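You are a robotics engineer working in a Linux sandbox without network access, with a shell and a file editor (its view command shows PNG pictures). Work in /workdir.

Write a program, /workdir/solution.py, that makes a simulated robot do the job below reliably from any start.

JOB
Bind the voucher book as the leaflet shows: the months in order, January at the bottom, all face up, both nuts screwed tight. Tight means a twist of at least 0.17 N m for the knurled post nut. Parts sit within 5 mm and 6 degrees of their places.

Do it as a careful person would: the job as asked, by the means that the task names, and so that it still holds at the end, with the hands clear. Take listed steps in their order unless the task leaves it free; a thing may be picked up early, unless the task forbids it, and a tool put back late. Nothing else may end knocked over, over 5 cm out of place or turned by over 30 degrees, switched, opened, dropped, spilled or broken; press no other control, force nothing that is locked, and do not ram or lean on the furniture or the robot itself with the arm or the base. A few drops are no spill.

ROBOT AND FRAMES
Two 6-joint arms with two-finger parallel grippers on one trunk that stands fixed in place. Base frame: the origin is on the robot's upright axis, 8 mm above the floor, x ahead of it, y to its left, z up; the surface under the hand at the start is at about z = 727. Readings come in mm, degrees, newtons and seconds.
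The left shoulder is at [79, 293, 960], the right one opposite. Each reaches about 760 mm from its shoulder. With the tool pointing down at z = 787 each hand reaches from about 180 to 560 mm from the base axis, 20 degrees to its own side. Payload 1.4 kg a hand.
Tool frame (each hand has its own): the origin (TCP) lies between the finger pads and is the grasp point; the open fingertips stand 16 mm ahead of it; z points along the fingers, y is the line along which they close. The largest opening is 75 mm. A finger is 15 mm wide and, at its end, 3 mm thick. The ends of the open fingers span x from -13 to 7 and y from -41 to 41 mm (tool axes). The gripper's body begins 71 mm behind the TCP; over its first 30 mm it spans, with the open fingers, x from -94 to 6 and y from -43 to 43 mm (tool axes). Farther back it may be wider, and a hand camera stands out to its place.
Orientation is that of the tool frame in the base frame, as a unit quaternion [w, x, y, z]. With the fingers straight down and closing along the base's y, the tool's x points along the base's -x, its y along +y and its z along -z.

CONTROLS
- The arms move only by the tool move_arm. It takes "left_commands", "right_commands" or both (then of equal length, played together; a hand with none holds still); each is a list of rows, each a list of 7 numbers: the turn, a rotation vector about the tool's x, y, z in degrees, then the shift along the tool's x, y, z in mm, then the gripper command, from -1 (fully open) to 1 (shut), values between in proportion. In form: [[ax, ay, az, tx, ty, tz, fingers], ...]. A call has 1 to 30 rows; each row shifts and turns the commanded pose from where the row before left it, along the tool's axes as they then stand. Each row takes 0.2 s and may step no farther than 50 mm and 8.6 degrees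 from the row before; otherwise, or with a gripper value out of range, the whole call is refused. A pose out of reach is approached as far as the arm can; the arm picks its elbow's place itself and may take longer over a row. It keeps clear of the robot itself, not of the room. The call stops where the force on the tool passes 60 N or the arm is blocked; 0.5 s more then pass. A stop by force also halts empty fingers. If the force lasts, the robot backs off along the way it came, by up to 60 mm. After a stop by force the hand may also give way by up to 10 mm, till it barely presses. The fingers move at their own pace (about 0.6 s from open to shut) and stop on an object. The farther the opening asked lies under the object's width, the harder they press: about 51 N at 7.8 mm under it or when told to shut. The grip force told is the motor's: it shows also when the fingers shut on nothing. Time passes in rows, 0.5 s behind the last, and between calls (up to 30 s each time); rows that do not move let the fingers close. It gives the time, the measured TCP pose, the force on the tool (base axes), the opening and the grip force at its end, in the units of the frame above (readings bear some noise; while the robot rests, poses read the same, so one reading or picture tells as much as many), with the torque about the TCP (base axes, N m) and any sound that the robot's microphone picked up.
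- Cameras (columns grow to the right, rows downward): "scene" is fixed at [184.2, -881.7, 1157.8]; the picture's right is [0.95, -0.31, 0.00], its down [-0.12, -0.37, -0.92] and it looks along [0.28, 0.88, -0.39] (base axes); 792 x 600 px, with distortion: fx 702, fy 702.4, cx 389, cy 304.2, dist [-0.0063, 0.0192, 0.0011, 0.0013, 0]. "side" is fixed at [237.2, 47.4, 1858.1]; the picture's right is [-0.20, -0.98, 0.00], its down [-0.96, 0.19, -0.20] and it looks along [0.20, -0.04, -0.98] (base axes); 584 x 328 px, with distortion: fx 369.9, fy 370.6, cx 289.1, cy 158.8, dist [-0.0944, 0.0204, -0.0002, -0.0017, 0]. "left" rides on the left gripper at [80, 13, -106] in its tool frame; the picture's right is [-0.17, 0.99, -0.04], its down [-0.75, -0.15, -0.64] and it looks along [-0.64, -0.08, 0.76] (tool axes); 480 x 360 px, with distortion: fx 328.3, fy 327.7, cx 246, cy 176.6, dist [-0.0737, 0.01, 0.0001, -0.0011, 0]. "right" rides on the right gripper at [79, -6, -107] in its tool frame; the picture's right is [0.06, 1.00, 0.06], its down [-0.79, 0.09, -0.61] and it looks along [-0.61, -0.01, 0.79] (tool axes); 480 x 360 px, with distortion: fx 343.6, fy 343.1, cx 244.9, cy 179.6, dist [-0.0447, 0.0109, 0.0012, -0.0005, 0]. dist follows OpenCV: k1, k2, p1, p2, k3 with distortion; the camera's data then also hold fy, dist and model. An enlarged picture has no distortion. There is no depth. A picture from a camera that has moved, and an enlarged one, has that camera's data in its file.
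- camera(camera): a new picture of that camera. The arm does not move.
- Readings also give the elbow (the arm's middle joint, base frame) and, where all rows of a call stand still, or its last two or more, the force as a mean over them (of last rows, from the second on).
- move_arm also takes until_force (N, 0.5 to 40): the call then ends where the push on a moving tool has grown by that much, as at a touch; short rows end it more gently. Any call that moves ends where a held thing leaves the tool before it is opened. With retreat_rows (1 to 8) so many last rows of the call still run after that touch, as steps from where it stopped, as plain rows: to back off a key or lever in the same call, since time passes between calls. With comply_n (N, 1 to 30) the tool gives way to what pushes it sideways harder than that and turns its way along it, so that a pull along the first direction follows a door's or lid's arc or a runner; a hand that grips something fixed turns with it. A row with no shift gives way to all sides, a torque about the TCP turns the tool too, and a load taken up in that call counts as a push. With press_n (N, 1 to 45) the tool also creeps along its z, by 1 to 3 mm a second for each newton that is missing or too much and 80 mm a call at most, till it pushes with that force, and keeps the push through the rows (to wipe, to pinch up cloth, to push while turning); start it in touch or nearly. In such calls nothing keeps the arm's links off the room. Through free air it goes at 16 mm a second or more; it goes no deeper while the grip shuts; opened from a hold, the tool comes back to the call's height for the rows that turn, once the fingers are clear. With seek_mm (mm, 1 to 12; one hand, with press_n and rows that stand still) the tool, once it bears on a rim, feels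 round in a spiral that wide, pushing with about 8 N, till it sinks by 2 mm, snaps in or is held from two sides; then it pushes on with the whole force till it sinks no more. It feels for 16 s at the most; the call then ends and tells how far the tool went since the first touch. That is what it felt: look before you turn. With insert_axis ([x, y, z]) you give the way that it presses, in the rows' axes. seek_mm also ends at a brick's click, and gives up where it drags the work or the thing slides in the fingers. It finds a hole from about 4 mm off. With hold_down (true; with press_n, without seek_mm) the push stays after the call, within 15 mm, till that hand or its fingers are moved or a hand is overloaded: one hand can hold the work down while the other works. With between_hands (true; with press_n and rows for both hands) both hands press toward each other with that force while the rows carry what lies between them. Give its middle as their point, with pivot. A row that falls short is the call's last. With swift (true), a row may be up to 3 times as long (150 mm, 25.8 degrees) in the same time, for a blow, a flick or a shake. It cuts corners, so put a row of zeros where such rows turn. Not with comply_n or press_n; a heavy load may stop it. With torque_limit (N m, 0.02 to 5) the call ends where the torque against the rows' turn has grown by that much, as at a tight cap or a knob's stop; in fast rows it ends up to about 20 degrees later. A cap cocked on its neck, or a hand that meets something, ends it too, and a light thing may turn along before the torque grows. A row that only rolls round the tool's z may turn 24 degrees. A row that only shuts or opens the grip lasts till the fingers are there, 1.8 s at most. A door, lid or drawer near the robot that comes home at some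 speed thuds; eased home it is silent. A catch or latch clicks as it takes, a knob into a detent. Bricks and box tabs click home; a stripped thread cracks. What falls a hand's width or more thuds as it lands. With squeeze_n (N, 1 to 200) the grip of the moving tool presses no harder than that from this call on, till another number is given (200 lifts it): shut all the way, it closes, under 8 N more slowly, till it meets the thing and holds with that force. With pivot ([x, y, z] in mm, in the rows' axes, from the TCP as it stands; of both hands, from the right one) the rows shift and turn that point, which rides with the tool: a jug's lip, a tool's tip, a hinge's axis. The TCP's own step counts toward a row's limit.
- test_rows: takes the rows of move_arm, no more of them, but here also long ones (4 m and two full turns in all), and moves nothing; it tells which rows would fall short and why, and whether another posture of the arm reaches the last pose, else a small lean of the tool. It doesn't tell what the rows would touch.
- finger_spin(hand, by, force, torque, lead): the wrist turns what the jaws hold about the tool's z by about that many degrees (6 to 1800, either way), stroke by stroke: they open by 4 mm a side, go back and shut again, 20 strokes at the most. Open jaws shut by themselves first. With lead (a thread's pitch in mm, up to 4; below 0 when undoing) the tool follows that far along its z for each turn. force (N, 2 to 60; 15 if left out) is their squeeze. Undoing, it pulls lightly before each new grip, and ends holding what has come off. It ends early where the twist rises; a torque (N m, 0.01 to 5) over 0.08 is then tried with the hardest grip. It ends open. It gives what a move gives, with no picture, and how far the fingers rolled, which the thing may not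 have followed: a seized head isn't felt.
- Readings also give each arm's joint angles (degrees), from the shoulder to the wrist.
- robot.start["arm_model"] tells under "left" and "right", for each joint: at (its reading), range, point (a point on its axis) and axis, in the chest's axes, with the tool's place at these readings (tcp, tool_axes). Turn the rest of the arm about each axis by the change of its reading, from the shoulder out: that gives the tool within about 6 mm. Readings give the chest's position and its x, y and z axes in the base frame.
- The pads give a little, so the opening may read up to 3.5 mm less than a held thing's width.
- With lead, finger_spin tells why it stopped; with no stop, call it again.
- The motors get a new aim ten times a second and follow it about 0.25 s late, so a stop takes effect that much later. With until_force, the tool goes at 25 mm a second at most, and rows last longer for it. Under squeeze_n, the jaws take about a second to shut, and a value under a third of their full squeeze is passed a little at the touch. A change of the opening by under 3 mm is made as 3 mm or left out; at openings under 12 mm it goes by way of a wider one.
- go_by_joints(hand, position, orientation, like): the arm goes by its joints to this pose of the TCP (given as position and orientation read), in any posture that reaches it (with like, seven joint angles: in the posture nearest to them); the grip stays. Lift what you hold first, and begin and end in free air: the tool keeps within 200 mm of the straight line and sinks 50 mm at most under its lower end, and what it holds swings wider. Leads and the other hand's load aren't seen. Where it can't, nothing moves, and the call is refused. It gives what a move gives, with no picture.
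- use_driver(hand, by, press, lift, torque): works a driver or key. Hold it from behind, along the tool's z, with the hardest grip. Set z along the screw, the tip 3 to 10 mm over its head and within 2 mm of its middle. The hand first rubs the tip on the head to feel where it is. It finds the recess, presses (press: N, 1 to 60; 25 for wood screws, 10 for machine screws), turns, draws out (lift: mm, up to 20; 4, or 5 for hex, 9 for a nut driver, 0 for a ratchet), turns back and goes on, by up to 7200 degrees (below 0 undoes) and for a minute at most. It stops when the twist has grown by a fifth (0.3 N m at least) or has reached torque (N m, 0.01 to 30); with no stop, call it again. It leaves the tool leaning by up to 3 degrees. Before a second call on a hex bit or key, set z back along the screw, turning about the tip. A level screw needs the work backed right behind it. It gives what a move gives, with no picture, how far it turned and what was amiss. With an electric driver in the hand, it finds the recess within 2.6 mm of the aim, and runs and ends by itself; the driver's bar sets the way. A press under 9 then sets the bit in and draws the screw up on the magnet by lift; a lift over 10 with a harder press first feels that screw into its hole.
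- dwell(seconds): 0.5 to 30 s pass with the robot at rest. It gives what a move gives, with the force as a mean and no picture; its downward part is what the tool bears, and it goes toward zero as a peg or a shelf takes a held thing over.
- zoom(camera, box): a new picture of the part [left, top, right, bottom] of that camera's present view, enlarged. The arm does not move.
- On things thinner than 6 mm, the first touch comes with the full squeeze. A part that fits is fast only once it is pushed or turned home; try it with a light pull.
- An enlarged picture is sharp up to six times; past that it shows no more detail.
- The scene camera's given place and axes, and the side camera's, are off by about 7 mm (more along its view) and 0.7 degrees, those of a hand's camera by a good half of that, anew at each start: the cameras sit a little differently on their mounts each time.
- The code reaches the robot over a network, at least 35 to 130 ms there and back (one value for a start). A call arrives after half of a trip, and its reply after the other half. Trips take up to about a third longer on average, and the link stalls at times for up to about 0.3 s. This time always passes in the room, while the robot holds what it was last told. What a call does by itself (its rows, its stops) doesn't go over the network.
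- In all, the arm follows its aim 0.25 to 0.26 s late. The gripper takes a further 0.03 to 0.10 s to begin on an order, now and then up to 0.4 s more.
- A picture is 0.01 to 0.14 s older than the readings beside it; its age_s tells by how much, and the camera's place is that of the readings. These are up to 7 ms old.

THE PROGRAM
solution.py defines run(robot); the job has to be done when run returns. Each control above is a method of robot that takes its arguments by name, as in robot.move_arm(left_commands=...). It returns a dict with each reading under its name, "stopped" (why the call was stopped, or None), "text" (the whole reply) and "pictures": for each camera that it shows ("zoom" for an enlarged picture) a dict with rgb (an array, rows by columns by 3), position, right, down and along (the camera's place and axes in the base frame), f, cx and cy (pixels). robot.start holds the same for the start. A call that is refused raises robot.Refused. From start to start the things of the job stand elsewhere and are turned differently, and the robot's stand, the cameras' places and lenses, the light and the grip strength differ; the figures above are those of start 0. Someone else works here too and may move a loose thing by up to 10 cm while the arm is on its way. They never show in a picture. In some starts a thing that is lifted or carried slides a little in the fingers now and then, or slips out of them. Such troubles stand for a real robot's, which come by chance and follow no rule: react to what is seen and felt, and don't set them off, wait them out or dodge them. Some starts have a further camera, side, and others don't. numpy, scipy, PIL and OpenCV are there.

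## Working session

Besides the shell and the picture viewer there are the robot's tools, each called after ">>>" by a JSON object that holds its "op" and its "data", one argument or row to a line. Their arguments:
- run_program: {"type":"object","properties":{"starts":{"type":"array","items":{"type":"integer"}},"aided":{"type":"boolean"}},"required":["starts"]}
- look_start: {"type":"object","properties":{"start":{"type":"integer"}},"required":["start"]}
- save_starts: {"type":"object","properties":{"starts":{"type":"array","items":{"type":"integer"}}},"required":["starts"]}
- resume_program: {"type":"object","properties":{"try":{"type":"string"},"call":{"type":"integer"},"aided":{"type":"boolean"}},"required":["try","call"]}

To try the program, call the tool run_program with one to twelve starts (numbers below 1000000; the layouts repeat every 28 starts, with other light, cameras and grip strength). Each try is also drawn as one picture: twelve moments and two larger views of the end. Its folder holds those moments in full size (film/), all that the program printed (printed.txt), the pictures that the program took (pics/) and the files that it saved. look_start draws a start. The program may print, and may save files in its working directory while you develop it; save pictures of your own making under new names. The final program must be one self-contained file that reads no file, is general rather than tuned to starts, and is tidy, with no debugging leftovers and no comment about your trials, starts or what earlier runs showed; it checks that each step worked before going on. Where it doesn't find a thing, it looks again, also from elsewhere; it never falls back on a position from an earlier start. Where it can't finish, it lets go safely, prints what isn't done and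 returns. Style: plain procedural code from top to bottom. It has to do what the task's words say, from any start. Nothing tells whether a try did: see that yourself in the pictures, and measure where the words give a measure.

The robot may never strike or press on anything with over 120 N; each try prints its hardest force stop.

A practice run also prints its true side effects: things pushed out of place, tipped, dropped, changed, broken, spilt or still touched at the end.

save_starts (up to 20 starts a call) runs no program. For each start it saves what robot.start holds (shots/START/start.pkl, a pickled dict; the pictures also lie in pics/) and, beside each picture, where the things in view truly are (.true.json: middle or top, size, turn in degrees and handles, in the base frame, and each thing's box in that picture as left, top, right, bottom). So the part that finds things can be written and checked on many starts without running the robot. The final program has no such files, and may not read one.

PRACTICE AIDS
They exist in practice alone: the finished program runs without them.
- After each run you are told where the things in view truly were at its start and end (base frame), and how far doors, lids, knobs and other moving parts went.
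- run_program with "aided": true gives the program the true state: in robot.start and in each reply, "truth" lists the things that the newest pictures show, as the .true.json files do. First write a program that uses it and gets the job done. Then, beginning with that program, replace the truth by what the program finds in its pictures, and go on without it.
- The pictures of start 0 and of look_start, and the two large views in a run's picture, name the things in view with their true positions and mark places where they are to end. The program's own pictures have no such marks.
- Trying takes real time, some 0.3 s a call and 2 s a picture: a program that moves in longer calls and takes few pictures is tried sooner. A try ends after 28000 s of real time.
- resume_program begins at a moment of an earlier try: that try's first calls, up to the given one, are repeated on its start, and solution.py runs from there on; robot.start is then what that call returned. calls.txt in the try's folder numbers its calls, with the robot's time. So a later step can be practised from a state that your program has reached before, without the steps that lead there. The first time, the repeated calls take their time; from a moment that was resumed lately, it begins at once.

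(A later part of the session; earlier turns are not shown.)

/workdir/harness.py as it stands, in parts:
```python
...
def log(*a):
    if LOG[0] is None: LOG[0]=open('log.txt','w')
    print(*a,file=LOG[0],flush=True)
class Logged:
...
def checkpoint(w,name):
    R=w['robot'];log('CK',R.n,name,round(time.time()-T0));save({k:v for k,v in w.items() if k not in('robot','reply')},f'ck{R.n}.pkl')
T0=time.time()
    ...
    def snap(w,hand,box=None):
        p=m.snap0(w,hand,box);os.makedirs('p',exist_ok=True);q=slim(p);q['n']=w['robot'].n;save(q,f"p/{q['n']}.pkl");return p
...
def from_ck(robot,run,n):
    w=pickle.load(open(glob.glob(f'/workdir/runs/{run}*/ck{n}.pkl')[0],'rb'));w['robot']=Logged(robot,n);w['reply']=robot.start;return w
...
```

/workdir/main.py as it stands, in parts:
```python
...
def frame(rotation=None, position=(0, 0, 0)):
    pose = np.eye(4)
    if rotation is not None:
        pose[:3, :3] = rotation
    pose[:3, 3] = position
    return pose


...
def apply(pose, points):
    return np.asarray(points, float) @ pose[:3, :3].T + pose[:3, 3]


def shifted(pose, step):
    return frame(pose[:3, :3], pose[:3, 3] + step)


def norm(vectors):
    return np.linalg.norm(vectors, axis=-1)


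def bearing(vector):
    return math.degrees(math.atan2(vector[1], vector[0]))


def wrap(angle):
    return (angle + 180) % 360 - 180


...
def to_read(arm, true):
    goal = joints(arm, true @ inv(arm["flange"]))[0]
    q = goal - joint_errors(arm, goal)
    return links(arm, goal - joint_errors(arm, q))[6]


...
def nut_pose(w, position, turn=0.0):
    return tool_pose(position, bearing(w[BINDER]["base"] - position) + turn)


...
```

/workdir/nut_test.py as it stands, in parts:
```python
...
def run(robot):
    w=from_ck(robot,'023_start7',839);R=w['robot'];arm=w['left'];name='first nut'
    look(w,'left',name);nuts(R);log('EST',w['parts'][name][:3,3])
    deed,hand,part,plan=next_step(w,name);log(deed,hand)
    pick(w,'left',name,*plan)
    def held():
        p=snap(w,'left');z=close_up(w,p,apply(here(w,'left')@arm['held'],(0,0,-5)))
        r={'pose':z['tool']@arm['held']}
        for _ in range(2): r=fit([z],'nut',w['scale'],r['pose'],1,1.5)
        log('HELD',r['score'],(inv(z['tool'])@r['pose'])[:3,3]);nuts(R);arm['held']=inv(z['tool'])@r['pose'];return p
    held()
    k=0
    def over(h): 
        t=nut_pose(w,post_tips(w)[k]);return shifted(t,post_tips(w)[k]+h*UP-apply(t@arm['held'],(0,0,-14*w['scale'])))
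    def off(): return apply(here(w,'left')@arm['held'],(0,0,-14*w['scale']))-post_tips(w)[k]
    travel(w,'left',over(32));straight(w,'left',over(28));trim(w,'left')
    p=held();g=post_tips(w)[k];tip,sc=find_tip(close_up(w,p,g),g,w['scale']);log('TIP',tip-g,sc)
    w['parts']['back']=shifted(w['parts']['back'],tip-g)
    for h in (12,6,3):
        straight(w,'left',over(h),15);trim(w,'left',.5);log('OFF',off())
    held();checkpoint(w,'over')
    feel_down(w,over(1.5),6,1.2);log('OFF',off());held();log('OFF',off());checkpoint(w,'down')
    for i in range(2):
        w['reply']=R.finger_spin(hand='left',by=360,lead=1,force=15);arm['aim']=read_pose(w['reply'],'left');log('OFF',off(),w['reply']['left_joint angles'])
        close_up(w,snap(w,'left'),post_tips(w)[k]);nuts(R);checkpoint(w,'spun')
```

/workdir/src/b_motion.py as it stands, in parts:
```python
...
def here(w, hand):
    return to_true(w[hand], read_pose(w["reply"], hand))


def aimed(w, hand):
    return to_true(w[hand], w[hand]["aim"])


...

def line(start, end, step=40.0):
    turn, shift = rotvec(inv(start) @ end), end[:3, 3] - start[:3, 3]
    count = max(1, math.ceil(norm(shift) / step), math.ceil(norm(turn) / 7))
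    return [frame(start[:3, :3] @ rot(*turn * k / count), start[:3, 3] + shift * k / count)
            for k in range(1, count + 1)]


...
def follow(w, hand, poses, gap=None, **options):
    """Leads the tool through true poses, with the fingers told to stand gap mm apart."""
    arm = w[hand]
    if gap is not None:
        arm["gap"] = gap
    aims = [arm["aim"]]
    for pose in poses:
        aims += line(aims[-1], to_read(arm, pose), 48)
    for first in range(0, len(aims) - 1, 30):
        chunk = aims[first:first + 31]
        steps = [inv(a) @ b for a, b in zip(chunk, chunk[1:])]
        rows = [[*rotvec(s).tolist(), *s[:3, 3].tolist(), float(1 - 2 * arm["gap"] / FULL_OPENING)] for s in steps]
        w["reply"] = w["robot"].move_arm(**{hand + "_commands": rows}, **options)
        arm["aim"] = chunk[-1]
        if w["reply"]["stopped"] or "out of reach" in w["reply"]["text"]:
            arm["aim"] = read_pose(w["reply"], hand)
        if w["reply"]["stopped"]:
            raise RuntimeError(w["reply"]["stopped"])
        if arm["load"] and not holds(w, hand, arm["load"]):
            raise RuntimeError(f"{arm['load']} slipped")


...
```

```bash
cd /workdir && sed 's/  */ /g' runs/024_start7/log.txt | cut -c1-420; ./P 024_start7 839-900 4 380
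```

```text
 #840 t=1480.8 move_arm l n=13 p=[379.1, 5.3, 805.1] F=[-1.4, 3.7, 0.5] M=[-0.02, 0.03, 0.03] gap=74.7 grip=0.0 
 #841 camera {'camera': 'left'}
SEEN first nut 0.73 [ 0. 0. 0. -0.83 0.61 0.39]
TRUE voucher book back [294.0, 113.0, 791.0] -122.0 0 [730.0, 852.0]
TRUE knurled post nut [397.0, 13.0, 737.0] -75.0 0 [730.0, 744.0]
EST [407.88 21.2 742.92]
bind left
 #842 t=1483.8 move_arm l n=11 p=[396.9, 19.4, 786.9] F=[-3.2, 2.2, 0.4] M=[0.01, -0.04, -0.04] gap=39.7 grip=0.1 
 #843 t=1484.6 move_arm l n=1 p=[397.0, 18.6, 772.4] F=[-0.1, -0.5, 1.1] M=[0.02, 0.03, 0.0] gap=39.7 grip=0.0 
 #844 t=1485.8 move_arm l n=3 p=[395.5, 17.1, 755.4] F=[0.6, 0.2, 1.9] M=[0.01, 0.02, 0.01] gap=39.7 grip=0.1 
 #845 t=1488.1 move_arm l n=3 {'squeeze_n': 15} p=[394.8, 16.7, 753.4] F=[-0.52, 0.26, 0.23] M=[-0.01, -0.04, 0.0] gap=23.5 grip=10.0 
GRIP first nut left 24.0 10.0 [-1.66 -1.18 -1.54] 0.0
 #846 t=1489.3 move_arm l n=3 p=[395.5, 17.1, 782.4] F=[-0.1, -0.2, -2.5] M=[-0.05, -0.03, -0.01] gap=23.5 grip=10.1 
 #847 camera {'camera': 'left'}
 #848 zoom {'camera': 'left', 'box': [178, 108, 298, 198]}
HELD 0.940940420968192 [-0.15 0.23 5.06]
TRUE voucher book back [294.0, 113.0, 791.0] -122.0 0 [730.0, 852.0]
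TRUE knurled post nut [396.0, 11.0, 765.0] -76.0 0 [758.0, 772.0]
 #849 t=1492.0 move_arm l n=10 p=[331.2, 140.7, 905.3] F=[3.1, -2.0, -1.0] M=[-0.02, 0.01, 0.0] gap=23.5 grip=9.7 
 #850 t=1492.7 move_arm l n=1 p=[327.8, 143.5, 902.6] F=[-0.2, -0.6, -0.7] M=[-0.02, -0.04, 0.01] gap=23.5 grip=10.0 
 #851 camera {'camera': 'left'}
 #852 zoom {'camera': 'left', 'box': [179, 110, 299, 200]}
HELD 0.9567655987209744 [1.68 0.56 5.14]
TRUE voucher book back [294.0, 113.0, 791.0] -122.0 0 [730.0, 852.0]
TRUE knurled post nut [329.0, 137.0, 885.0] -74.0 2 [878.0, 893.0]
 #853 zoom {'camera': 'left', 'box': [181, 70, 301, 160]}
TIP [-0.96 2.4 0. ] 0.5102177262306213
 #854 t=1493.8 move_arm l n=1 p=[328.7, 145.2, 889.3] F=[-1.0, 0.9, -0.4] M=[0.01, 0.03, 0.01] gap=23.5 grip=9.9 
OFF [-1.07 1.01 12.96]
 #855 t=1494.5 move_arm l n=1 p=[329.3, 145.0, 883.4] F=[-1.3, 0.8, -0.1] M=[0.02, 0.0, -0.01] gap=23.5 grip=10.1 
OFF [-0.46 0.83 7.12]
 #856 t=1495.3 move_arm l n=1 p=[329.3, 144.8, 879.3] F=[0.2, 0.0, 0.8] M=[0.04, 0.05, 0.01] gap=23.5 grip=10.3 
OFF [-0.46 0.67 3.06]
 #857 camera {'camera': 'left'}
 #858 zoom {'camera': 'left', 'box': [179, 107, 299, 197]}
HELD 0.9267602496676974 [1.54 0.54 5.32]
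TRUE voucher book back [294.0, 113.0, 791.0] -122.0 0 [730.0, 852.0]
TRUE knurled post nut [331.0, 140.0, 863.0] -74.0 2 [855.0, 870.0]
CK 858 over 1215
 #859 t=1499.6 move_arm l n=18 p=[329.3, 144.3, 873.5] F=[2.4, -1.6, 8.1] M=[-0.02, -0.02, -0.03] gap=23.5 grip=9.9 
OFF [-0.46 0.1 -2.95]
 #860 camera {'camera': 'left'}
 #861 zoom {'camera': 'left', 'box': [179, 107, 299, 197]}
HELD 0.940360301249736 [-0.39 0.26 7.74]
TRUE voucher book back [295.0, 113.0, 791.0] -122.0 0 [730.0, 852.0]
TRUE knurled post nut [332.0, 139.0, 857.0] -75.0 0 [850.0, 864.0]
OFF [ 1.1 -1.06 -5.37]
CK 861 down 1263
 #862 t=1537.2 finger_spin l n=0 {'hand': 'left', 'by': 360, 'lead': 1, 'force': 15} p=[333.6, 140.5, 870.3] F=[-1.86, 1.45, 0.25] M=[0.03, -0.02, 0.0] gap=37.2 grip=0.2 {'fingers rolled': 360.0, 'strokes': 5}
 ['fingers rolled: 360.0', 'strokes: 5']
OFF [ 5.4 -4.69 -8.6 ] [29.3, 25.4, 0.0, 99.2, 57.4, 89.3, 4.1]
 #863 camera {'camera': 'left'}
 #864 zoom {'camera': 'left', 'box': [181, 94, 301, 184]}
TRUE voucher book back [295.0, 113.0, 791.0] -122.0 0 [730.0, 852.0]
TRUE knurled post nut [333.0, 138.0, 856.0] -72.0 0 [849.0, 863.0]
CK 864 spun 1560
 #865 t=1573.5 finger_spin l n=0 {'hand': 'left', 'by': 360, 'lead': 1, 'force': 15} p=[335.4, 139.9, 866.3] F=[1.02, -0.43, 0.17] M=[0.01, 0.02, -0.01] gap=56.2 grip=0.0 {'fingers rolled': 360.0, 'strokes': 4}
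 ['fingers rolled: 360.0', 'strokes: 4']
OFF [ 7.07 -5.2 -12.65] [29.0, 26.3, 0.0, 98.9, 57.1, 89.1, 4.9]
 #866 camera {'camera': 'left'}
 #867 zoom {'camera': 'left', 'box': [180, 95, 300, 185]}
TRUE voucher book back [297.0, 112.0, 791.0] -123.0 0 [730.0, 852.0]
TRUE knurled post nut [334.0, 138.0, 855.0] -71.0 0 [848.0, 862.0]
CK 867 spun 1815
```

View /workdir/v/a.jpg

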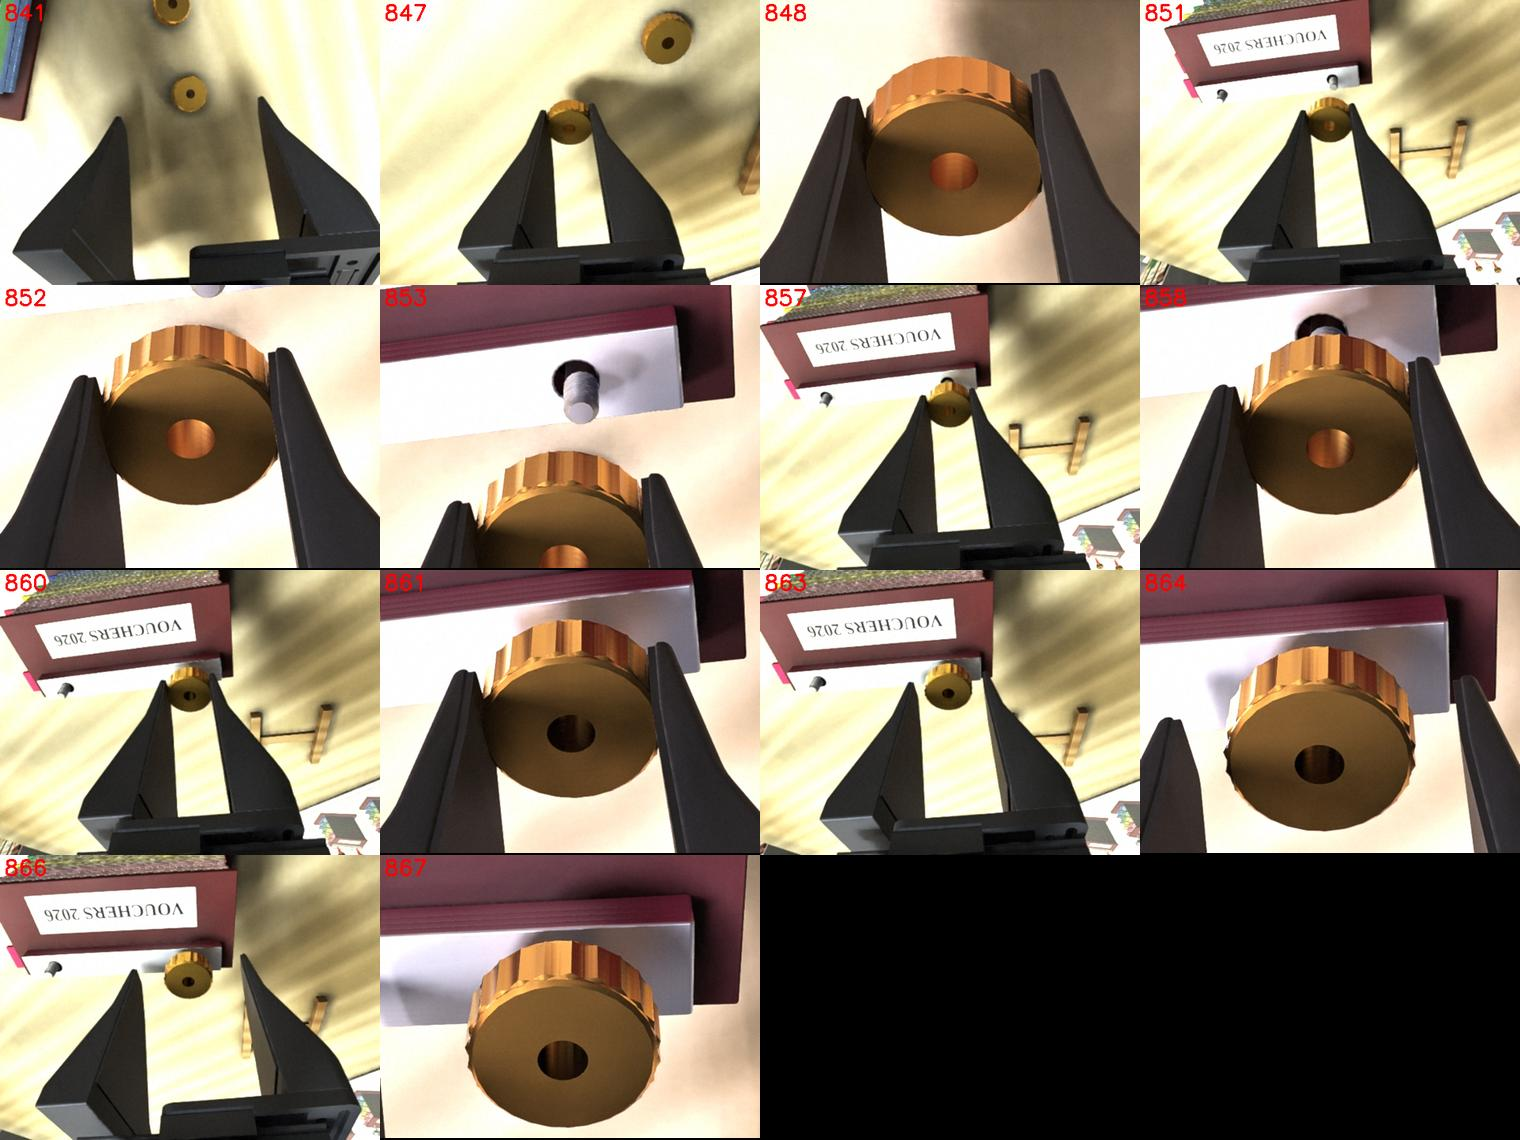

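```bash
cd /workdir && python - <<'E'
s=open('src/b_motion.py').read()
s=s.replace("def line(start, end, step=40.0):","def line(start, end, step=40.0, angle=7.0):").replace("math.ceil(norm(turn) / 7))","math.ceil(norm(turn) / angle))")
s=s.replace("to_read(arm, pose), 48)",'to_read(arm, pose), 48, 25 if options.get("swift") else 8.4)')
open('src/b_motion.py','w').write(s)
s=open('nut_test.py').read()
s=s[:s.index("    for i in range(2):\n        w['reply']=R.finger")]
s+='''    top=apply(here(w,'left')@arm['held'],(0,0,0));arm['load']=None
    def at(turn,dz=0): return nut_pose(w,top+(5-dz)*UP,turn)
    def brief(): log('T',[(t['centre'],t['yaw'],t['tilt']) for t in R.last if 'nut' in t['name'] or 'back' in t['name']],round(time.time()-T0))
    base=aimed(w,'left')
    follow(w,'left',[shifted(nut_pose(w,base[:3,3],t),t/360*UP) for t in range(-6,-91,-6)])
    stops=0
    for i in range(20):
        follow(w,'left',[aimed(w,'left')]+[at(t) for t in np.linspace(-90,90,10)[1:] if t>wrap(bearing(aimed(w,'left')[:3,0])-bearing(at(0)[:3,0]))],37,swift=True)
        p=snap(w,'left');brief()
        r={'pose':frame(None,top)}
        for _ in range(2): r=fit([p],'nut',w['scale'],r['pose'],1,1.5)
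        log('NUT',round(r['score'],2),r['pose'][:3,3],(inv(p['tool'])@r['pose'])[:3,3])
        if stops==1: checkpoint(w,'snug')
        if stops==2: break
        try: follow(w,'left',[aimed(w,'left')]+[at(t,(90-t)/360) for t in np.linspace(90,-90,10)[1:]],0,swift=True,squeeze_n=9,torque_limit=0.12)
        except RuntimeError as e: stops+=1
        top=top-0.5*UP
'''
open('nut_test.py','w').write(s)
E
cp nut_test.py solution.py
```

```text
(no output)
```

>>> {"op": "resume_program", "data": {
  "try": "023_start7",
  "call": 839,
  "aided": true
}}

```text
start 7: the program ran to its end; ended at 1605 s after 73 calls; force stops 0; side effects: the hand isn't clear of book cover; picture: runs/025_start7/film.png
truly, at the start (base frame, mm): voucher book back middle [535.0, 57.0, 791.0], turned -82.0 degrees; january receipt bundle middle [569.0, -100.0, 734.0], turned -85.0 degrees; february receipt bundle middle [709.0, 413.0, 734.0], turned -69.0 degrees; march receipt bundle middle [420.0, -309.0, 734.0], turned -111.0 degrees; april receipt bundle middle [536.0, 267.0, 734.0], turned -83.0 degrees; may receipt bundle middle [682.0, -269.0, 734.0], turned -57.0 degrees; june receipt bundle middle [379.0, 456.0, 734.0], turned -62.0 degrees; july receipt bundle middle [427.0, -116.0, 734.0], turned -73.0 degrees; august receipt bundle middle [623.0, 295.0, 734.0], turned -83.0 degrees; september receipt bundle middle [399.0, 272.0, 734.0], turned -93.0 degrees; october receipt bundle middle [577.0, -302.0, 734.0], turned -81.0 degrees; november receipt bundle middle [536.0, 465.0, 734.0], turned -91.0 degrees; december receipt bundle middle [681.0, -89.0, 734.0], turned -84.0 degrees; voucher book cover middle [632.0, 103.0, 744.0], turned 90.0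 degrees; clamp bar middle [710.0, 83.0, 740.0], turned 100.0 degrees; knurled post nut middle [397.0, 13.0, 737.0], turned -75.0 degrees
truly, at the end (base frame, mm): voucher book back middle [293.0, 114.0, 791.0], turned -120.0 degrees; january receipt bundle middle [294.0, 115.0, 741.0], turned -121.0 degrees; february receipt bundle middle [295.0, 116.0, 749.0], turned -121.0 degrees; march receipt bundle middle [295.0, 113.0, 757.0], turned -121.0 degrees; april receipt bundle middle [293.0, 115.0, 765.0], turned -121.0 degrees; may receipt bundle middle [296.0, 115.0, 772.0], turned -120.0 degrees; june receipt bundle middle [296.0, 113.0, 780.0], turned -120.0 degrees; july receipt bundle middle [294.0, 115.0, 788.0], turned -120.0 degrees; august receipt bundle middle [296.0, 116.0, 796.0], turned -120.0 degrees; september receipt bundle middle [295.0, 113.0, 804.0], turned -120.0 degrees; october receipt bundle middle [293.0, 116.0, 812.0], turned -120.0 degrees; november receipt bundle middle [296.0, 115.0, 819.0], turned -120.0 degrees; december receipt bundle middle [296.0, 113.0, 827.0], turned -121.0 degrees; voucher book cover middle [294.0, 116.0, 833.0], turned -120.0 degrees; clamp bar middle [308.0, 107.0, 839.0], turned 60.0 degrees; knurled post nut middle [329.0, 141.0, 850.0], turned -169.0 degrees
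```

```bash
cd /workdir; sed 's/  */ /g; s/move_arm //; s/{.*}//' runs/025_start7/log.txt | sed -n '/down/,$p' | grep -v camera| cut -c1-220
```

```text
CK 861 down 57
 #862 t=1503.3 l n=15 p=[331.0, 148.9, 868.9] F=[2.8, -1.7, 3.2] M=[0.06, 0.07, 0.07] gap=23.7 grip=11.3 
 #863 t=1506.1 l n=10  p=[328.0, 144.8, 869.3] F=[2.1, -0.7, -0.1] M=[-0.05, 0.0, -0.01] gap=36.7 grip=0.1 
T [([294.0, 113.0, 791.0], -121.0, 0), ([330.0, 140.0, 857.0], -169.0, 0)] 115
NUT 0.84 [339.17 146.1 860.18] [ 0.91 -4.35 5.65]
 #865 t=1509.8 l n=10  p=[329.6, 146.3, 868.7] F=[1.5, -0.9, 2.6] M=[-0.01, 0.11, 0.01] gap=23.4 grip=11.7 
 #866 t=1512.7 l n=10  p=[328.2, 144.9, 869.3] F=[-1.9, 0.5, -0.2] M=[0.0, 0.0, 0.01] gap=37.4 grip=0.1 
T [([294.0, 113.0, 791.0], -121.0, 0), ([330.0, 140.0, 856.0], 13.0, 0)] 167
NUT 0.95 [339.52 146.42 859.7 ] [ 0.74 -4.14 6.29]
 #868 t=1516.4 l n=10  p=[330.0, 146.8, 868.5] F=[1.7, -1.8, 4.9] M=[-0.02, 0.14, 0.02] gap=23.4 grip=11.5 
 #869 t=1519.1 l n=10  p=[328.2, 145.2, 868.3] F=[1.9, -0.6, -0.2] M=[0.0, 0.03, -0.03] gap=37.4 grip=0.0 
T [([294.0, 113.0, 791.0], -121.0, 0), ([330.0, 140.0, 856.0], -167.0, 0)] 217
NUT 0.92 [339.58 146.65 859.27] [ 0.85 -4.66 5.6 ]
 #871 t=1522.8 l n=10  p=[329.7, 146.6, 868.0] F=[3.4, -2.8, 2.4] M=[0.0, -0.04, 0.07] gap=23.4 grip=11.6 
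 #872 t=1525.6 l n=10  p=[327.5, 143.9, 868.5] F=[2.5, -1.6, 0.3] M=[-0.02, 0.01, -0.05] gap=37.4 grip=0.0 
T [([294.0, 113.0, 791.0], -121.0, 0), ([330.0, 140.0, 855.0], 12.0, 0)] 270
NUT 0.92 [339.32 146.47 858.66] [-0.29 -4.34 6.22]
 #874 t=1529.2 l n=10  p=[329.9, 147.1, 867.1] F=[2.8, -2.3, 3.2] M=[0.02, 0.16, 0.01] gap=23.5 grip=11.2 
 #875 t=1532.1 l n=10  p=[327.7, 144.6, 867.4] F=[1.2, -0.1, -0.3] M=[0.04, 0.05, -0.01] gap=36.5 grip=0.1 
T [([294.0, 113.0, 791.0], -121.0, 0), ([330.0, 140.0, 855.0], -166.0, 0)] 326
NUT 0.93 [339.7 147.06 858.08] [ 0.13 -4.59 5.62]
 #877 t=1535.8 l n=10  p=[329.6, 147.7, 867.0] F=[-1.3, 1.4, 0.7] M=[0.0, -0.01, 0.02] gap=23.5 grip=12.0 
 #878 t=1538.6 l n=10  p=[327.6, 144.9, 867.9] F=[3.3, -0.6, 0.4] M=[0.02, 0.01, -0.03] gap=37.5 grip=0.1 
T [([294.0, 113.0, 791.0], -121.0, 0), ([330.0, 140.0, 854.0], 15.0, 0)] 378
NUT 0.9 [339.37 146.84 857.94] [ 0.4 -4.73 6.36]
 #880 t=1542.2 l n=10  p=[329.7, 147.4, 866.4] F=[4.2, -2.3, 2.8] M=[0.0, 0.16, 0.04] gap=23.5 grip=11.8 
 #881 t=1545.0 l n=10  p=[327.6, 144.7, 866.5] F=[1.8, 0.0, 0.0] M=[0.03, 0.0, -0.05] gap=36.5 grip=0.0 
T [([293.0, 113.0, 791.0], -121.0, 0), ([330.0, 140.0, 854.0], -165.0, 0)] 434
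NUT 0.88 [338.82 146.59 857.85] [ 0.73 -4.19 5.15]
 #883 t=1548.7 l n=10  p=[329.6, 147.3, 865.5] F=[1.9, -1.3, 1.0] M=[0.03, 0.11, 0.02] gap=23.5 grip=11.9 
 #884 t=1551.4 l n=10  p=[328.4, 144.6, 866.4] F=[2.7, -1.7, -0.9] M=[0.01, 0.0, -0.02] gap=37.4 grip=0.1 
T [([293.0, 113.0, 791.0], -121.0, 0), ([330.0, 140.0, 853.0], 15.0, 0)] 489
NUT 0.86 [339.28 147.3 856.72] [ 0.19 -3.76 6.16]
 #886 t=1555.1 l n=10  p=[329.3, 147.3, 865.4] F=[1.4, -0.1, 2.2] M=[-0.1, 0.01, 0.0] gap=23.5 grip=11.7 
 #887 t=1557.8 l n=10  p=[328.0, 144.5, 865.7] F=[2.5, -2.2, 0.9] M=[0.02, -0.01, -0.03] gap=37.5 grip=0.0 
T [([293.0, 114.0, 791.0], -120.0, 0), ([329.0, 141.0, 853.0], -165.0, 0)] 547
NUT 0.86 [338.92 147.85 856.01] [-0.35 -3.53 5.98]
 #889 t=1561.5 l n=10  p=[329.0, 147.8, 865.0] F=[2.1, -1.4, 1.8] M=[-0.12, -0.01, 0.07] gap=23.5 grip=11.8 
 #890 t=1564.3 l n=10  p=[327.4, 143.6, 864.7] F=[1.2, -0.4, -0.5] M=[0.01, 0.01, -0.03] gap=37.5 grip=0.1 
T [([293.0, 114.0, 791.0], -120.0, 0), ([329.0, 141.0, 852.0], 15.0, 0)] 604
NUT 0.83 [338.18 147.02 855.98] [-0.46 -3.12 5.24]
 #892 t=1567.9 l n=10  p=[329.5, 148.3, 864.6] F=[2.9, -1.9, 0.3] M=[0.02, 0.12, 0.03] gap=23.5 grip=11.7 
 #893 t=1570.8 l n=10  p=[326.7, 144.8, 864.4] F=[-1.4, 1.4, -0.2] M=[0.0, -0.04, 0.0] gap=36.5 grip=0.1 
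T [([293.0, 114.0, 791.0], -120.0, 0), ([329.0, 141.0, 852.0], -165.0, 0)] 665
NUT 0.9 [338.27 147.39 855.28] [-0.08 -4.14 5.71]
 #895 t=1574.4 l n=10  p=[329.4, 148.5, 863.8] F=[2.9, -2.3, -0.7] M=[-0.02, 0.04, 0.05] gap=23.5 grip=11.9 
 #896 t=1577.2 l n=10  p=[326.5, 144.3, 863.8] F=[1.4, -0.1, 1.0] M=[-0.01, 0.07, 0.01] gap=37.5 grip=0.1 
T [([293.0, 114.0, 791.0], -120.0, 0), ([329.0, 141.0, 851.0], 15.0, 0)] 728
NUT 0.89 [338.14 147.19 855.2 ] [-0.6 -4.37 4.97]
 #898 t=1580.8 l n=10  p=[329.1, 148.5, 862.9] F=[2.1, -1.4, -0.4] M=[-0.07, -0.08, 0.03] gap=23.5 grip=11.5 
 #899 t=1583.6 l n=10  p=[326.6, 144.3, 863.3] F=[4.0, -1.4, -0.1] M=[-0.06, 0.01, -0.03] gap=37.5 grip=0.1 
T [([293.0, 114.0, 791.0], -120.0, 0), ([329.0, 141.0, 851.0], -165.0, 0)] 789
NUT 0.9 [337.87 146.71 854.54] [ 0.44 -3.99 5.01]
 #901 t=1587.2 l n=10  p=[329.2, 147.9, 863.0] F=[1.2, -1.5, 0.2] M=[0.0, -0.03, -0.01] gap=23.5 grip=11.8 
 #902 t=1590.0 l n=10  p=[327.2, 144.4, 863.4] F=[2.1, -1.8, -0.5] M=[0.02, 0.03, -0.02] gap=37.5 grip=0.1 
T [([293.0, 114.0, 791.0], -120.0, 0), ([329.0, 141.0, 850.0], 15.0, 0)] 850
NUT 0.84 [338.54 147.93 853.8 ] [-0.53 -3.81 5.86]
 #904 t=1593.6 l n=10  p=[329.1, 148.7, 862.7] F=[1.7, -0.4, 1.0] M=[-0.08, 0.01, 0.09] gap=23.5 grip=11.8 
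 #905 t=1596.4 l n=10  p=[325.6, 143.8, 863.1] F=[3.3, -1.0, -0.6] M=[-0.01, 0.01, -0.03] gap=36.5 grip=0.1 
T [([293.0, 114.0, 791.0], -120.0, 0), ([329.0, 141.0, 850.0], -164.0, 0)] 906
NUT 0.93 [337.85 147.51 853.81] [-1.15 -4.13 5.85]
 #907 t=1598.6 l n=10  p=[328.8, 142.4, 863.8] F=[3.7, 0.4, 1.5] M=[0.05, 0.0, -0.03] gap=24.0 grip=9.2 stopped in row 4 (left hand): the torque grew by the amount asked; the commanded pose is now the measured one 
 #908 t=1599.7 l n=2  p=[328.7, 143.6, 863.2] F=[2.2, -0.1, -1.3] M=[-0.01, 0.0, -0.06] gap=37.0 grip=0.1 
T [([293.0, 114.0, 791.0], -120.0, 0), ([329.0, 141.0, 850.0], -153.0, 0)] 940
NUT 0.85 [336.91 147.03 854.13] [ 0.9 -1.08 5.24]
CK 909 snug 940
 #910 t=1603.2 l n=10  p=[329.8, 144.4, 865.0] F=[2.5, -1.2, 2.2] M=[0.0, 0.01, -0.09] gap=23.7 grip=7.5 stopped in row 6 (left hand): the torque grew by the amount asked; the commanded pose is now the measured one 
 #911 t=1604.9 l n=5  p=[328.3, 143.6, 862.9] F=[2.7, -0.3, 0.0] M=[-0.01, 0.03, -0.03] gap=36.7 grip=0.1 
T [([293.0, 114.0, 791.0], -120.0, 0), ([329.0, 141.0, 850.0], -169.0, 0)] 1000
NUT 0.86 [338.01 147.98 853.44] [-0.91 -1.82 5.81]
```

```bash
cd /workdir && cat > tight_test.py <<'E'
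import sys; sys.path.insert(0,'/workdir')
from harness import *
from m import *
def run(robot):
    w=from_ck(robot,'025_start7',909);R=w['robot'];arm=w['left']
    def brief():
        R.camera(camera='left');log('T',[(t['centre'],t['yaw'],t['tilt']) for t in R.last if 'nut' in t['name'] or 'back' in t['name']],round(wrap(bearing(here(w,'left')[:3,0])-bearing(at(0)[:3,0])),1),round(time.time()-T0))
    top=np.array([337.3,147.3,854])
    def at(turn,dz=0): return nut_pose(w,top+(5-dz)*UP,turn)
    follow(w,'left',[at(t) for t in (80,60,50,50)],37,swift=True);brief()
    follow(w,'left',[at(50)]*2,0,squeeze_n=35);brief()
    for t in range(42,-60,-8):
        follow(w,'left',[at(t)]);brief()
        if abs(w['reply']['left_moment'][2])>0.6: break
    log(w['reply']['text']);log([t for t in R.last if 'nut' in t['name']])
    follow(w,'left',[aimed(w,'left')]*2,37);brief()
E
cp tight_test.py solution.py
```

```text
(no output)
```

>>> {"op": "resume_program", "data": {
  "try": "025_start7",
  "call": 909,
  "aided": true
}}

```text
start 7: the program ran to its end; ended at 1615 s after 32 calls; force stops 0; side effects: the hand isn't clear of book cover; picture: runs/026_start7/film.png
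truly, at the start (base frame, mm): voucher book back middle [535.0, 57.0, 791.0], turned -82.0 degrees; january receipt bundle middle [569.0, -100.0, 734.0], turned -85.0 degrees; february receipt bundle middle [709.0, 413.0, 734.0], turned -69.0 degrees; march receipt bundle middle [420.0, -309.0, 734.0], turned -111.0 degrees; april receipt bundle middle [536.0, 267.0, 734.0], turned -83.0 degrees; may receipt bundle middle [682.0, -269.0, 734.0], turned -57.0 degrees; june receipt bundle middle [379.0, 456.0, 734.0], turned -62.0 degrees; july receipt bundle middle [427.0, -116.0, 734.0], turned -73.0 degrees; august receipt bundle middle [623.0, 295.0, 734.0], turned -83.0 degrees; september receipt bundle middle [399.0, 272.0, 734.0], turned -93.0 degrees; october receipt bundle middle [577.0, -302.0, 734.0], turned -81.0 degrees; november receipt bundle middle [536.0, 465.0, 734.0], turned -91.0 degrees; december receipt bundle middle [681.0, -89.0, 734.0], turned -84.0 degrees; voucher book cover middle [632.0, 103.0, 744.0], turned 90.0 degrees; clamp bar middle [710.0, 83.0, 740.0], turned 100.0 degrees; knurled post nut middle [397.0, 13.0, 737.0], turned -75.0 degrees
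truly, at the end (base frame, mm): voucher book back middle [290.0, 168.0, 791.0], turned 166.0 degrees; january receipt bundle middle [292.0, 165.0, 741.0], turned 165.0 degrees; february receipt bundle middle [292.0, 164.0, 749.0], turned 165.0 degrees; march receipt bundle middle [288.0, 165.0, 757.0], turned 165.0 degrees; april receipt bundle middle [290.0, 165.0, 765.0], turned 166.0 degrees; may receipt bundle middle [291.0, 164.0, 772.0], turned 166.0 degrees; june receipt bundle middle [288.0, 164.0, 780.0], turned 166.0 degrees; july receipt bundle middle [291.0, 165.0, 788.0], turned 166.0 degrees; august receipt bundle middle [291.0, 164.0, 796.0], turned 166.0 degrees; september receipt bundle middle [288.0, 164.0, 804.0], turned 166.0 degrees; october receipt bundle middle [291.0, 166.0, 812.0], turned 166.0 degrees; november receipt bundle middle [291.0, 164.0, 819.0], turned 166.0 degrees; december receipt bundle middle [288.0, 164.0, 827.0], turned 165.0 degrees; voucher book cover middle [292.0, 167.0, 833.0], turned 166.0 degrees; clamp bar middle [287.0, 151.0, 839.0], turned -14.0 degrees; knurled post nut middle [326.0, 141.0, 850.0], turned 116.0 degrees
```

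```bash
cd /workdir; sed 's/  */ /g; s/move_arm //' runs/026_start7/log.txt | grep -v camera| cut -c1-420
```

```text
 #910 t=1601.1 l n=4 {'swift': True} p=[329.3, 142.2, 863.0] F=[-1.6, 1.9, -0.1] M=[-0.01, -0.02, 0.02] gap=37.0 grip=0.0 
T [([293.0, 114.0, 791.0], -120.0, 0), ([329.0, 141.0, 850.0], -153.0, 0)] 50.4 898
 #912 t=1602.7 l n=2 {'squeeze_n': 35} p=[327.8, 142.5, 862.2] F=[-1.0, 0.66, -0.08] M=[-0.09, -0.01, 0.01] gap=23.3 grip=34.7 
T [([293.0, 114.0, 791.0], -120.0, 0), ([329.0, 141.0, 850.0], -153.0, 0)] 50.2 910
 #914 t=1603.5 l n=1 p=[327.7, 142.1, 862.4] F=[-2.9, 1.5, -0.3] M=[-0.06, 0.08, 0.07] gap=23.3 grip=34.6 
T [([293.0, 113.0, 791.0], -121.0, 0), ([330.0, 140.0, 850.0], -160.0, 0)] 42.8 923
 #916 t=1604.3 l n=1 p=[328.3, 142.0, 862.4] F=[-3.1, 1.5, -0.7] M=[-0.04, 0.1, 0.06] gap=23.3 grip=35.1 
T [([293.0, 113.0, 791.0], -121.0, 0), ([330.0, 140.0, 850.0], -168.0, 0)] 35.2 935
 #918 t=1605.1 l n=1 p=[329.1, 140.9, 862.7] F=[-2.7, 0.8, -0.5] M=[0.12, -0.03, 0.16] gap=23.1 grip=33.1 
T [([294.0, 112.0, 791.0], -122.0, 0), ([331.0, 138.0, 850.0], -171.0, 0)] 27.5 947
 #920 t=1605.9 l n=1 p=[327.4, 141.1, 862.5] F=[-3.9, 1.2, -0.6] M=[0.1, -0.01, 0.15] gap=23.0 grip=33.5 
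T [([289.0, 116.0, 791.0], -128.0, 0), ([328.0, 138.0, 850.0], -178.0, 0)] 19.4 961
 #922 t=1606.7 l n=1 p=[327.9, 140.0, 862.7] F=[0.0, 0.1, -0.7] M=[-0.01, 0.1, 0.24] gap=23.0 grip=33.0 
T [([287.0, 119.0, 791.0], -134.0, 0), ([329.0, 136.0, 850.0], 176.0, 0)] 11.9 974
 #924 t=1607.6 l n=1 p=[327.7, 139.9, 862.7] F=[-1.1, 0.4, -1.8] M=[0.08, 0.03, 0.16] gap=23.0 grip=32.6 
T [([285.0, 124.0, 791.0], -142.0, 0), ([328.0, 136.0, 850.0], 169.0, 0)] 4.1 987
 #926 t=1608.4 l n=1 p=[326.9, 141.4, 862.7] F=[-1.3, -0.1, -1.9] M=[0.05, -0.07, 0.15] gap=23.0 grip=32.9 
T [([283.0, 132.0, 791.0], -150.0, 0), ([328.0, 137.0, 850.0], 160.0, 0)] -4.5 1003
 #928 t=1609.2 l n=1 p=[327.2, 141.5, 862.7] F=[1.4, -1.3, 0.8] M=[0.0, 0.01, 0.33] gap=23.0 grip=33.1 
T [([283.0, 138.0, 791.0], -158.0, 0), ([328.0, 137.0, 850.0], 153.0, 0)] -11.9 1017
 #930 t=1610.1 l n=1 p=[327.3, 141.4, 862.7] F=[1.8, -1.2, -0.3] M=[-0.03, -0.03, 0.31] gap=23.0 grip=33.0 
T [([283.0, 142.0, 791.0], -163.0, 0), ([328.0, 137.0, 850.0], 147.0, 0)] -19.7 1032
 #932 t=1610.9 l n=1 p=[326.8, 144.4, 862.6] F=[0.8, -0.8, -0.7] M=[-0.07, -0.19, 0.11] gap=22.9 grip=32.5 
T [([283.0, 152.0, 791.0], -172.0, 0), ([327.0, 141.0, 850.0], 138.0, 0)] -28.7 1046
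 #934 t=1611.7 l n=1 p=[325.9, 144.6, 862.4] F=[3.0, -1.9, -0.2] M=[0.03, 0.07, 0.28] gap=22.9 grip=32.8 
T [([285.0, 157.0, 791.0], -179.0, 0), ([327.0, 140.0, 850.0], 132.0, 0)] -35.9 1059
 #936 t=1612.5 l n=1 p=[325.4, 144.8, 862.3] F=[2.9, -1.4, 0.4] M=[-0.01, -0.01, 0.25] gap=22.9 grip=32.6 
T [([287.0, 163.0, 791.0], 173.0, 0), ([326.0, 140.0, 850.0], 124.0, 0)] -43.9 1072
 #938 t=1613.3 l n=1 p=[325.4, 145.3, 862.0] F=[3.1, -2.5, 0.5] M=[0.02, 0.05, 0.33] gap=23.0 grip=33.3 
T [([290.0, 168.0, 791.0], 166.0, 0), ([326.0, 141.0, 850.0], 116.0, 0)] -52.0 1087
clock: 1613.3
left_position: [325.4, 145.3, 862.0]
left_orientation: [-0.016, 0.64, 0.768, -0.011]
left_wrist_force: [3.1, -2.5, 0.5]
left_moment: [0.02, 0.05, 0.33]
left_opening: 23.0
left_finger_force: 33.3
left_joint angles: [35.4, 21.3, 0.0, 106.9, 53.7, 89.0, -44.1]
left_elbow: [154.1, 232.8, 1205.8]
right_position: [263.2, -407.4, 963.6]
right_orientation: [-0.056, 0.188, 0.98, 0.006]
right_wrist_force: [0.0, 0.2, 0.0]
right_moment: [-0.03, 0.03, 0.0]
right_opening: 69.9
right_finger_force: 0.1
right_joint angles: [-26.3, 6.4, 0.0, 103.1, 77.0, 91.0, -4.5]
right_elbow: [104.0, -322.1, 1221.8]
left joints allow a turn about the tool's z of: [70.0, -170.0]
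chest position: [0.2, 0.2, 960.1]
chest axes: [[1.0, 0.0, 0.0], [0.0, 1.0, 0.0], [0.0, 0.0, 1.0]]
[{'name': 'knurled post nut', 'centre': [326.0, 141.0, 850.0], 'size': [25.0, 25.0, 14.0], 'yaw': 116.0, 'tilt': 0, 'foot_top_z': [843.0, 857.0]}]
 #940 t=1614.5 l n=2 p=[326.2, 144.9, 862.8] F=[-0.93, 1.3, -0.15] M=[-0.04, -0.03, 0.06] gap=37.0 grip=0.0 
T [([290.0, 168.0, 791.0], 166.0, 0), ([326.0, 141.0, 850.0], 116.0, 0)] -53.5 1094
```

```bash
cd /workdir && python - <<'E'
s=open('tight_test.py').read()
s=s[:s.index("    follow(w,'left',[at(50)]*2,0")]
s+='''    follow(w,'left',[at(50)]*2,0,squeeze_n=200);brief()
    dz=0
    for i in range(8):
        dz+=1.5;follow(w,'left',[at(50,dz)])
        if w['reply']['left_wrist_force'][2]>22: break
    for t in range(44,-30,-6):
        follow(w,'left',[at(t,dz)]);brief()
    follow(w,'left',[at(t+6,0)]*2,37);brief()
'''
open('tight_test.py','w').write(s)
E
cp tight_test.py solution.py
```

```text
(no output)
```

>>> {"op": "resume_program", "data": {
  "try": "025_start7",
  "call": 909,
  "aided": true
}}

```text
start 7: the program ran to its end; ended at 1620 s after 40 calls; force stops 0; side effects: the hand isn't clear of book cover; picture: runs/027_start7/film.png
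truly, at the start (base frame, mm): voucher book back middle [535.0, 57.0, 791.0], turned -82.0 degrees; january receipt bundle middle [569.0, -100.0, 734.0], turned -85.0 degrees; february receipt bundle middle [709.0, 413.0, 734.0], turned -69.0 degrees; march receipt bundle middle [420.0, -309.0, 734.0], turned -111.0 degrees; april receipt bundle middle [536.0, 267.0, 734.0], turned -83.0 degrees; may receipt bundle middle [682.0, -269.0, 734.0], turned -57.0 degrees; june receipt bundle middle [379.0, 456.0, 734.0], turned -62.0 degrees; july receipt bundle middle [427.0, -116.0, 734.0], turned -73.0 degrees; august receipt bundle middle [623.0, 295.0, 734.0], turned -83.0 degrees; september receipt bundle middle [399.0, 272.0, 734.0], turned -93.0 degrees; october receipt bundle middle [577.0, -302.0, 734.0], turned -81.0 degrees; november receipt bundle middle [536.0, 465.0, 734.0], turned -91.0 degrees; december receipt bundle middle [681.0, -89.0, 734.0], turned -84.0 degrees; voucher book cover middle [632.0, 103.0, 744.0], turned 90.0 degrees; clamp bar middle [710.0, 83.0, 740.0], turned 100.0 degrees; knurled post nut middle [397.0, 13.0, 737.0], turned -75.0 degrees
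truly, at the end (base frame, mm): voucher book back middle [292.0, 114.0, 791.0], turned -121.0 degrees; january receipt bundle middle [293.0, 115.0, 741.0], turned -122.0 degrees; february receipt bundle middle [295.0, 116.0, 749.0], turned -122.0 degrees; march receipt bundle middle [294.0, 112.0, 757.0], turned -121.0 degrees; april receipt bundle middle [293.0, 114.0, 765.0], turned -121.0 degrees; may receipt bundle middle [295.0, 115.0, 772.0], turned -121.0 degrees; june receipt bundle middle [295.0, 113.0, 780.0], turned -121.0 degrees; july receipt bundle middle [293.0, 115.0, 788.0], turned -121.0 degrees; august receipt bundle middle [295.0, 115.0, 796.0], turned -121.0 degrees; september receipt bundle middle [295.0, 113.0, 804.0], turned -121.0 degrees; october receipt bundle middle [293.0, 115.0, 812.0], turned -121.0 degrees; november receipt bundle middle [295.0, 115.0, 819.0], turned -121.0 degrees; december receipt bundle middle [295.0, 112.0, 827.0], turned -122.0 degrees; voucher book cover middle [293.0, 116.0, 833.0], turned -121.0 degrees; clamp bar middle [308.0, 107.0, 839.0], turned 59.0 degrees; knurled post nut middle [329.0, 141.0, 850.0], turned -170.0 degrees
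```

```bash
cd /workdir; sed 's/  */ /g; s/move_arm //' runs/027_start7/log.txt | grep -v camera| cut -c1-420
```

```text
 #910 t=1601.1 l n=4 {'swift': True} p=[328.8, 141.7, 862.8] F=[0.6, 0.3, 0.0] M=[-0.03, -0.01, -0.01] gap=37.0 grip=0.1 
T [([293.0, 114.0, 791.0], -120.0, 0), ([329.0, 141.0, 850.0], -153.0, 0)] 50.4 2
 #912 t=1602.3 l n=2 {'squeeze_n': 200} p=[328.3, 142.6, 862.6] F=[-1.25, 1.07, -0.3] M=[-0.06, -0.1, -0.02] gap=23.1 grip=58.9 
T [([293.0, 114.0, 791.0], -120.0, 0), ([329.0, 141.0, 850.0], -153.0, 0)] 49.9 13
 #914 t=1603.1 l n=1 p=[328.2, 142.5, 862.4] F=[1.1, 1.3, 4.1] M=[-0.11, -0.2, -0.01] gap=23.1 grip=58.9 
 #915 t=1603.9 l n=1 p=[328.4, 142.9, 862.2] F=[0.9, -0.3, 4.1] M=[-0.06, -0.15, 0.02] gap=23.1 grip=59.1 
 #916 t=1604.6 l n=1 p=[328.3, 142.7, 862.1] F=[3.7, -0.8, 9.6] M=[0.02, -0.05, -0.03] gap=23.1 grip=58.6 
 #917 t=1605.4 l n=1 p=[328.1, 142.6, 861.9] F=[3.4, 0.1, 11.2] M=[0.03, -0.06, 0.01] gap=23.1 grip=58.9 
 #918 t=1606.1 l n=1 p=[328.1, 142.9, 861.4] F=[-1.0, 1.2, 14.4] M=[0.15, -0.08, -0.03] gap=23.1 grip=59.2 
 #919 t=1606.9 l n=1 p=[327.9, 142.9, 861.3] F=[0.8, 1.6, 17.2] M=[0.12, -0.09, 0.0] gap=23.1 grip=58.6 
 #920 t=1607.6 l n=1 p=[327.8, 142.9, 861.1] F=[3.1, 0.7, 21.6] M=[0.19, -0.12, -0.03] gap=23.1 grip=58.6 
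 #921 t=1608.4 l n=1 p=[326.9, 143.2, 860.3] F=[3.2, 0.6, 22.7] M=[0.4, 0.01, -0.05] gap=23.1 grip=59.2 
 #922 t=1609.1 l n=1 p=[327.3, 142.7, 860.7] F=[2.0, 2.9, 23.8] M=[0.14, -0.1, 0.09] gap=23.1 grip=59.1 
T [([293.0, 114.0, 791.0], -120.0, 0), ([329.0, 141.0, 850.0], -158.0, 0)] 44.6 110
 #924 t=1609.9 l n=1 p=[327.4, 142.9, 860.8] F=[0.5, 1.7, 23.1] M=[0.08, -0.24, 0.09] gap=23.1 grip=59.3 
T [([293.0, 114.0, 791.0], -120.0, 0), ([329.0, 141.0, 850.0], -164.0, 0)] 38.9 124
 #926 t=1610.7 l n=1 p=[327.0, 143.3, 861.2] F=[2.0, 2.4, 22.4] M=[0.08, -0.11, 0.12] gap=23.1 grip=59.0 
T [([293.0, 114.0, 791.0], -120.0, 0), ([329.0, 141.0, 850.0], -169.0, 0)] 33.1 139
 #928 t=1611.5 l n=1 p=[326.9, 143.4, 860.7] F=[2.2, 0.5, 22.8] M=[0.15, -0.12, 0.32] gap=23.0 grip=58.9 
T [([293.0, 114.0, 791.0], -120.0, 0), ([329.0, 141.0, 850.0], -170.0, 0)] 28.1 154
 #930 t=1612.3 l n=1 p=[326.5, 143.2, 860.3] F=[1.7, 2.2, 22.3] M=[-0.03, -0.18, 0.54] gap=22.8 grip=58.8 
T [([293.0, 114.0, 791.0], -120.0, 0), ([329.0, 141.0, 850.0], -170.0, 0)] 23.2 168
 #932 t=1613.2 l n=1 p=[326.0, 143.4, 859.8] F=[1.2, 2.1, 22.0] M=[-0.1, -0.22, 0.69] gap=23.1 grip=59.4 
T [([293.0, 114.0, 791.0], -120.0, 0), ([329.0, 141.0, 850.0], -170.0, 0)] 18.1 183
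 #934 t=1614.0 l n=1 p=[325.9, 143.9, 859.5] F=[0.8, 0.2, 17.7] M=[-0.07, -0.06, 0.53] gap=23.3 grip=59.2 
T [([293.0, 114.0, 791.0], -120.0, 0), ([329.0, 141.0, 850.0], -170.0, 0)] 11.5 197
 #936 t=1614.9 l n=1 p=[326.4, 144.4, 859.0] F=[1.7, 1.8, 17.4] M=[-0.19, -0.05, 0.44] gap=23.2 grip=59.1 
T [([293.0, 114.0, 791.0], -120.0, 0), ([329.0, 141.0, 850.0], -170.0, 0)] 5.1 212
 #938 t=1615.7 l n=1 p=[327.1, 144.1, 858.7] F=[2.6, 0.5, 16.0] M=[-0.27, -0.01, 0.38] gap=22.9 grip=58.7 
T [([293.0, 114.0, 791.0], -120.0, 0), ([329.0, 141.0, 850.0], -170.0, 0)] -1.6 224
 #940 t=1616.5 l n=1 p=[327.3, 144.2, 858.5] F=[3.5, -1.5, 18.0] M=[-0.18, -0.01, 0.61] gap=22.8 grip=59.6 
T [([293.0, 114.0, 791.0], -121.0, 0), ([329.0, 141.0, 850.0], -170.0, 0)] -6.5 238
 #942 t=1617.3 l n=1 p=[327.3, 143.5, 858.4] F=[2.3, 0.8, 18.0] M=[-0.25, 0.16, 0.85] gap=23.1 grip=59.0 
T [([292.0, 114.0, 791.0], -121.0, 0), ([329.0, 141.0, 850.0], -170.0, 0)] -11.2 256
 #944 t=1618.1 l n=1 p=[327.7, 143.9, 858.1] F=[3.6, -1.8, 18.8] M=[-0.26, 0.08, 0.71] gap=23.4 grip=58.9 
T [([292.0, 114.0, 791.0], -121.0, 0), ([329.0, 141.0, 850.0], -170.0, 0)] -17.5 276
 #946 t=1618.9 l n=1 p=[328.3, 143.2, 857.9] F=[4.4, -0.6, 19.3] M=[-0.35, 0.37, 0.61] gap=23.4 grip=58.8 
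T [([292.0, 114.0, 791.0], -121.0, 0), ([329.0, 141.0, 850.0], -170.0, 0)] -24.2 293
 #948 t=1619.9 l n=2 p=[327.9, 146.3, 863.7] F=[-1.6, 2.1, -0.7] M=[0.03, -0.04, -0.02] gap=37.4 grip=0.1 
T [([292.0, 114.0, 791.0], -121.0, 0), ([329.0, 141.0, 850.0], -170.0, 0)] -22.2 306
```

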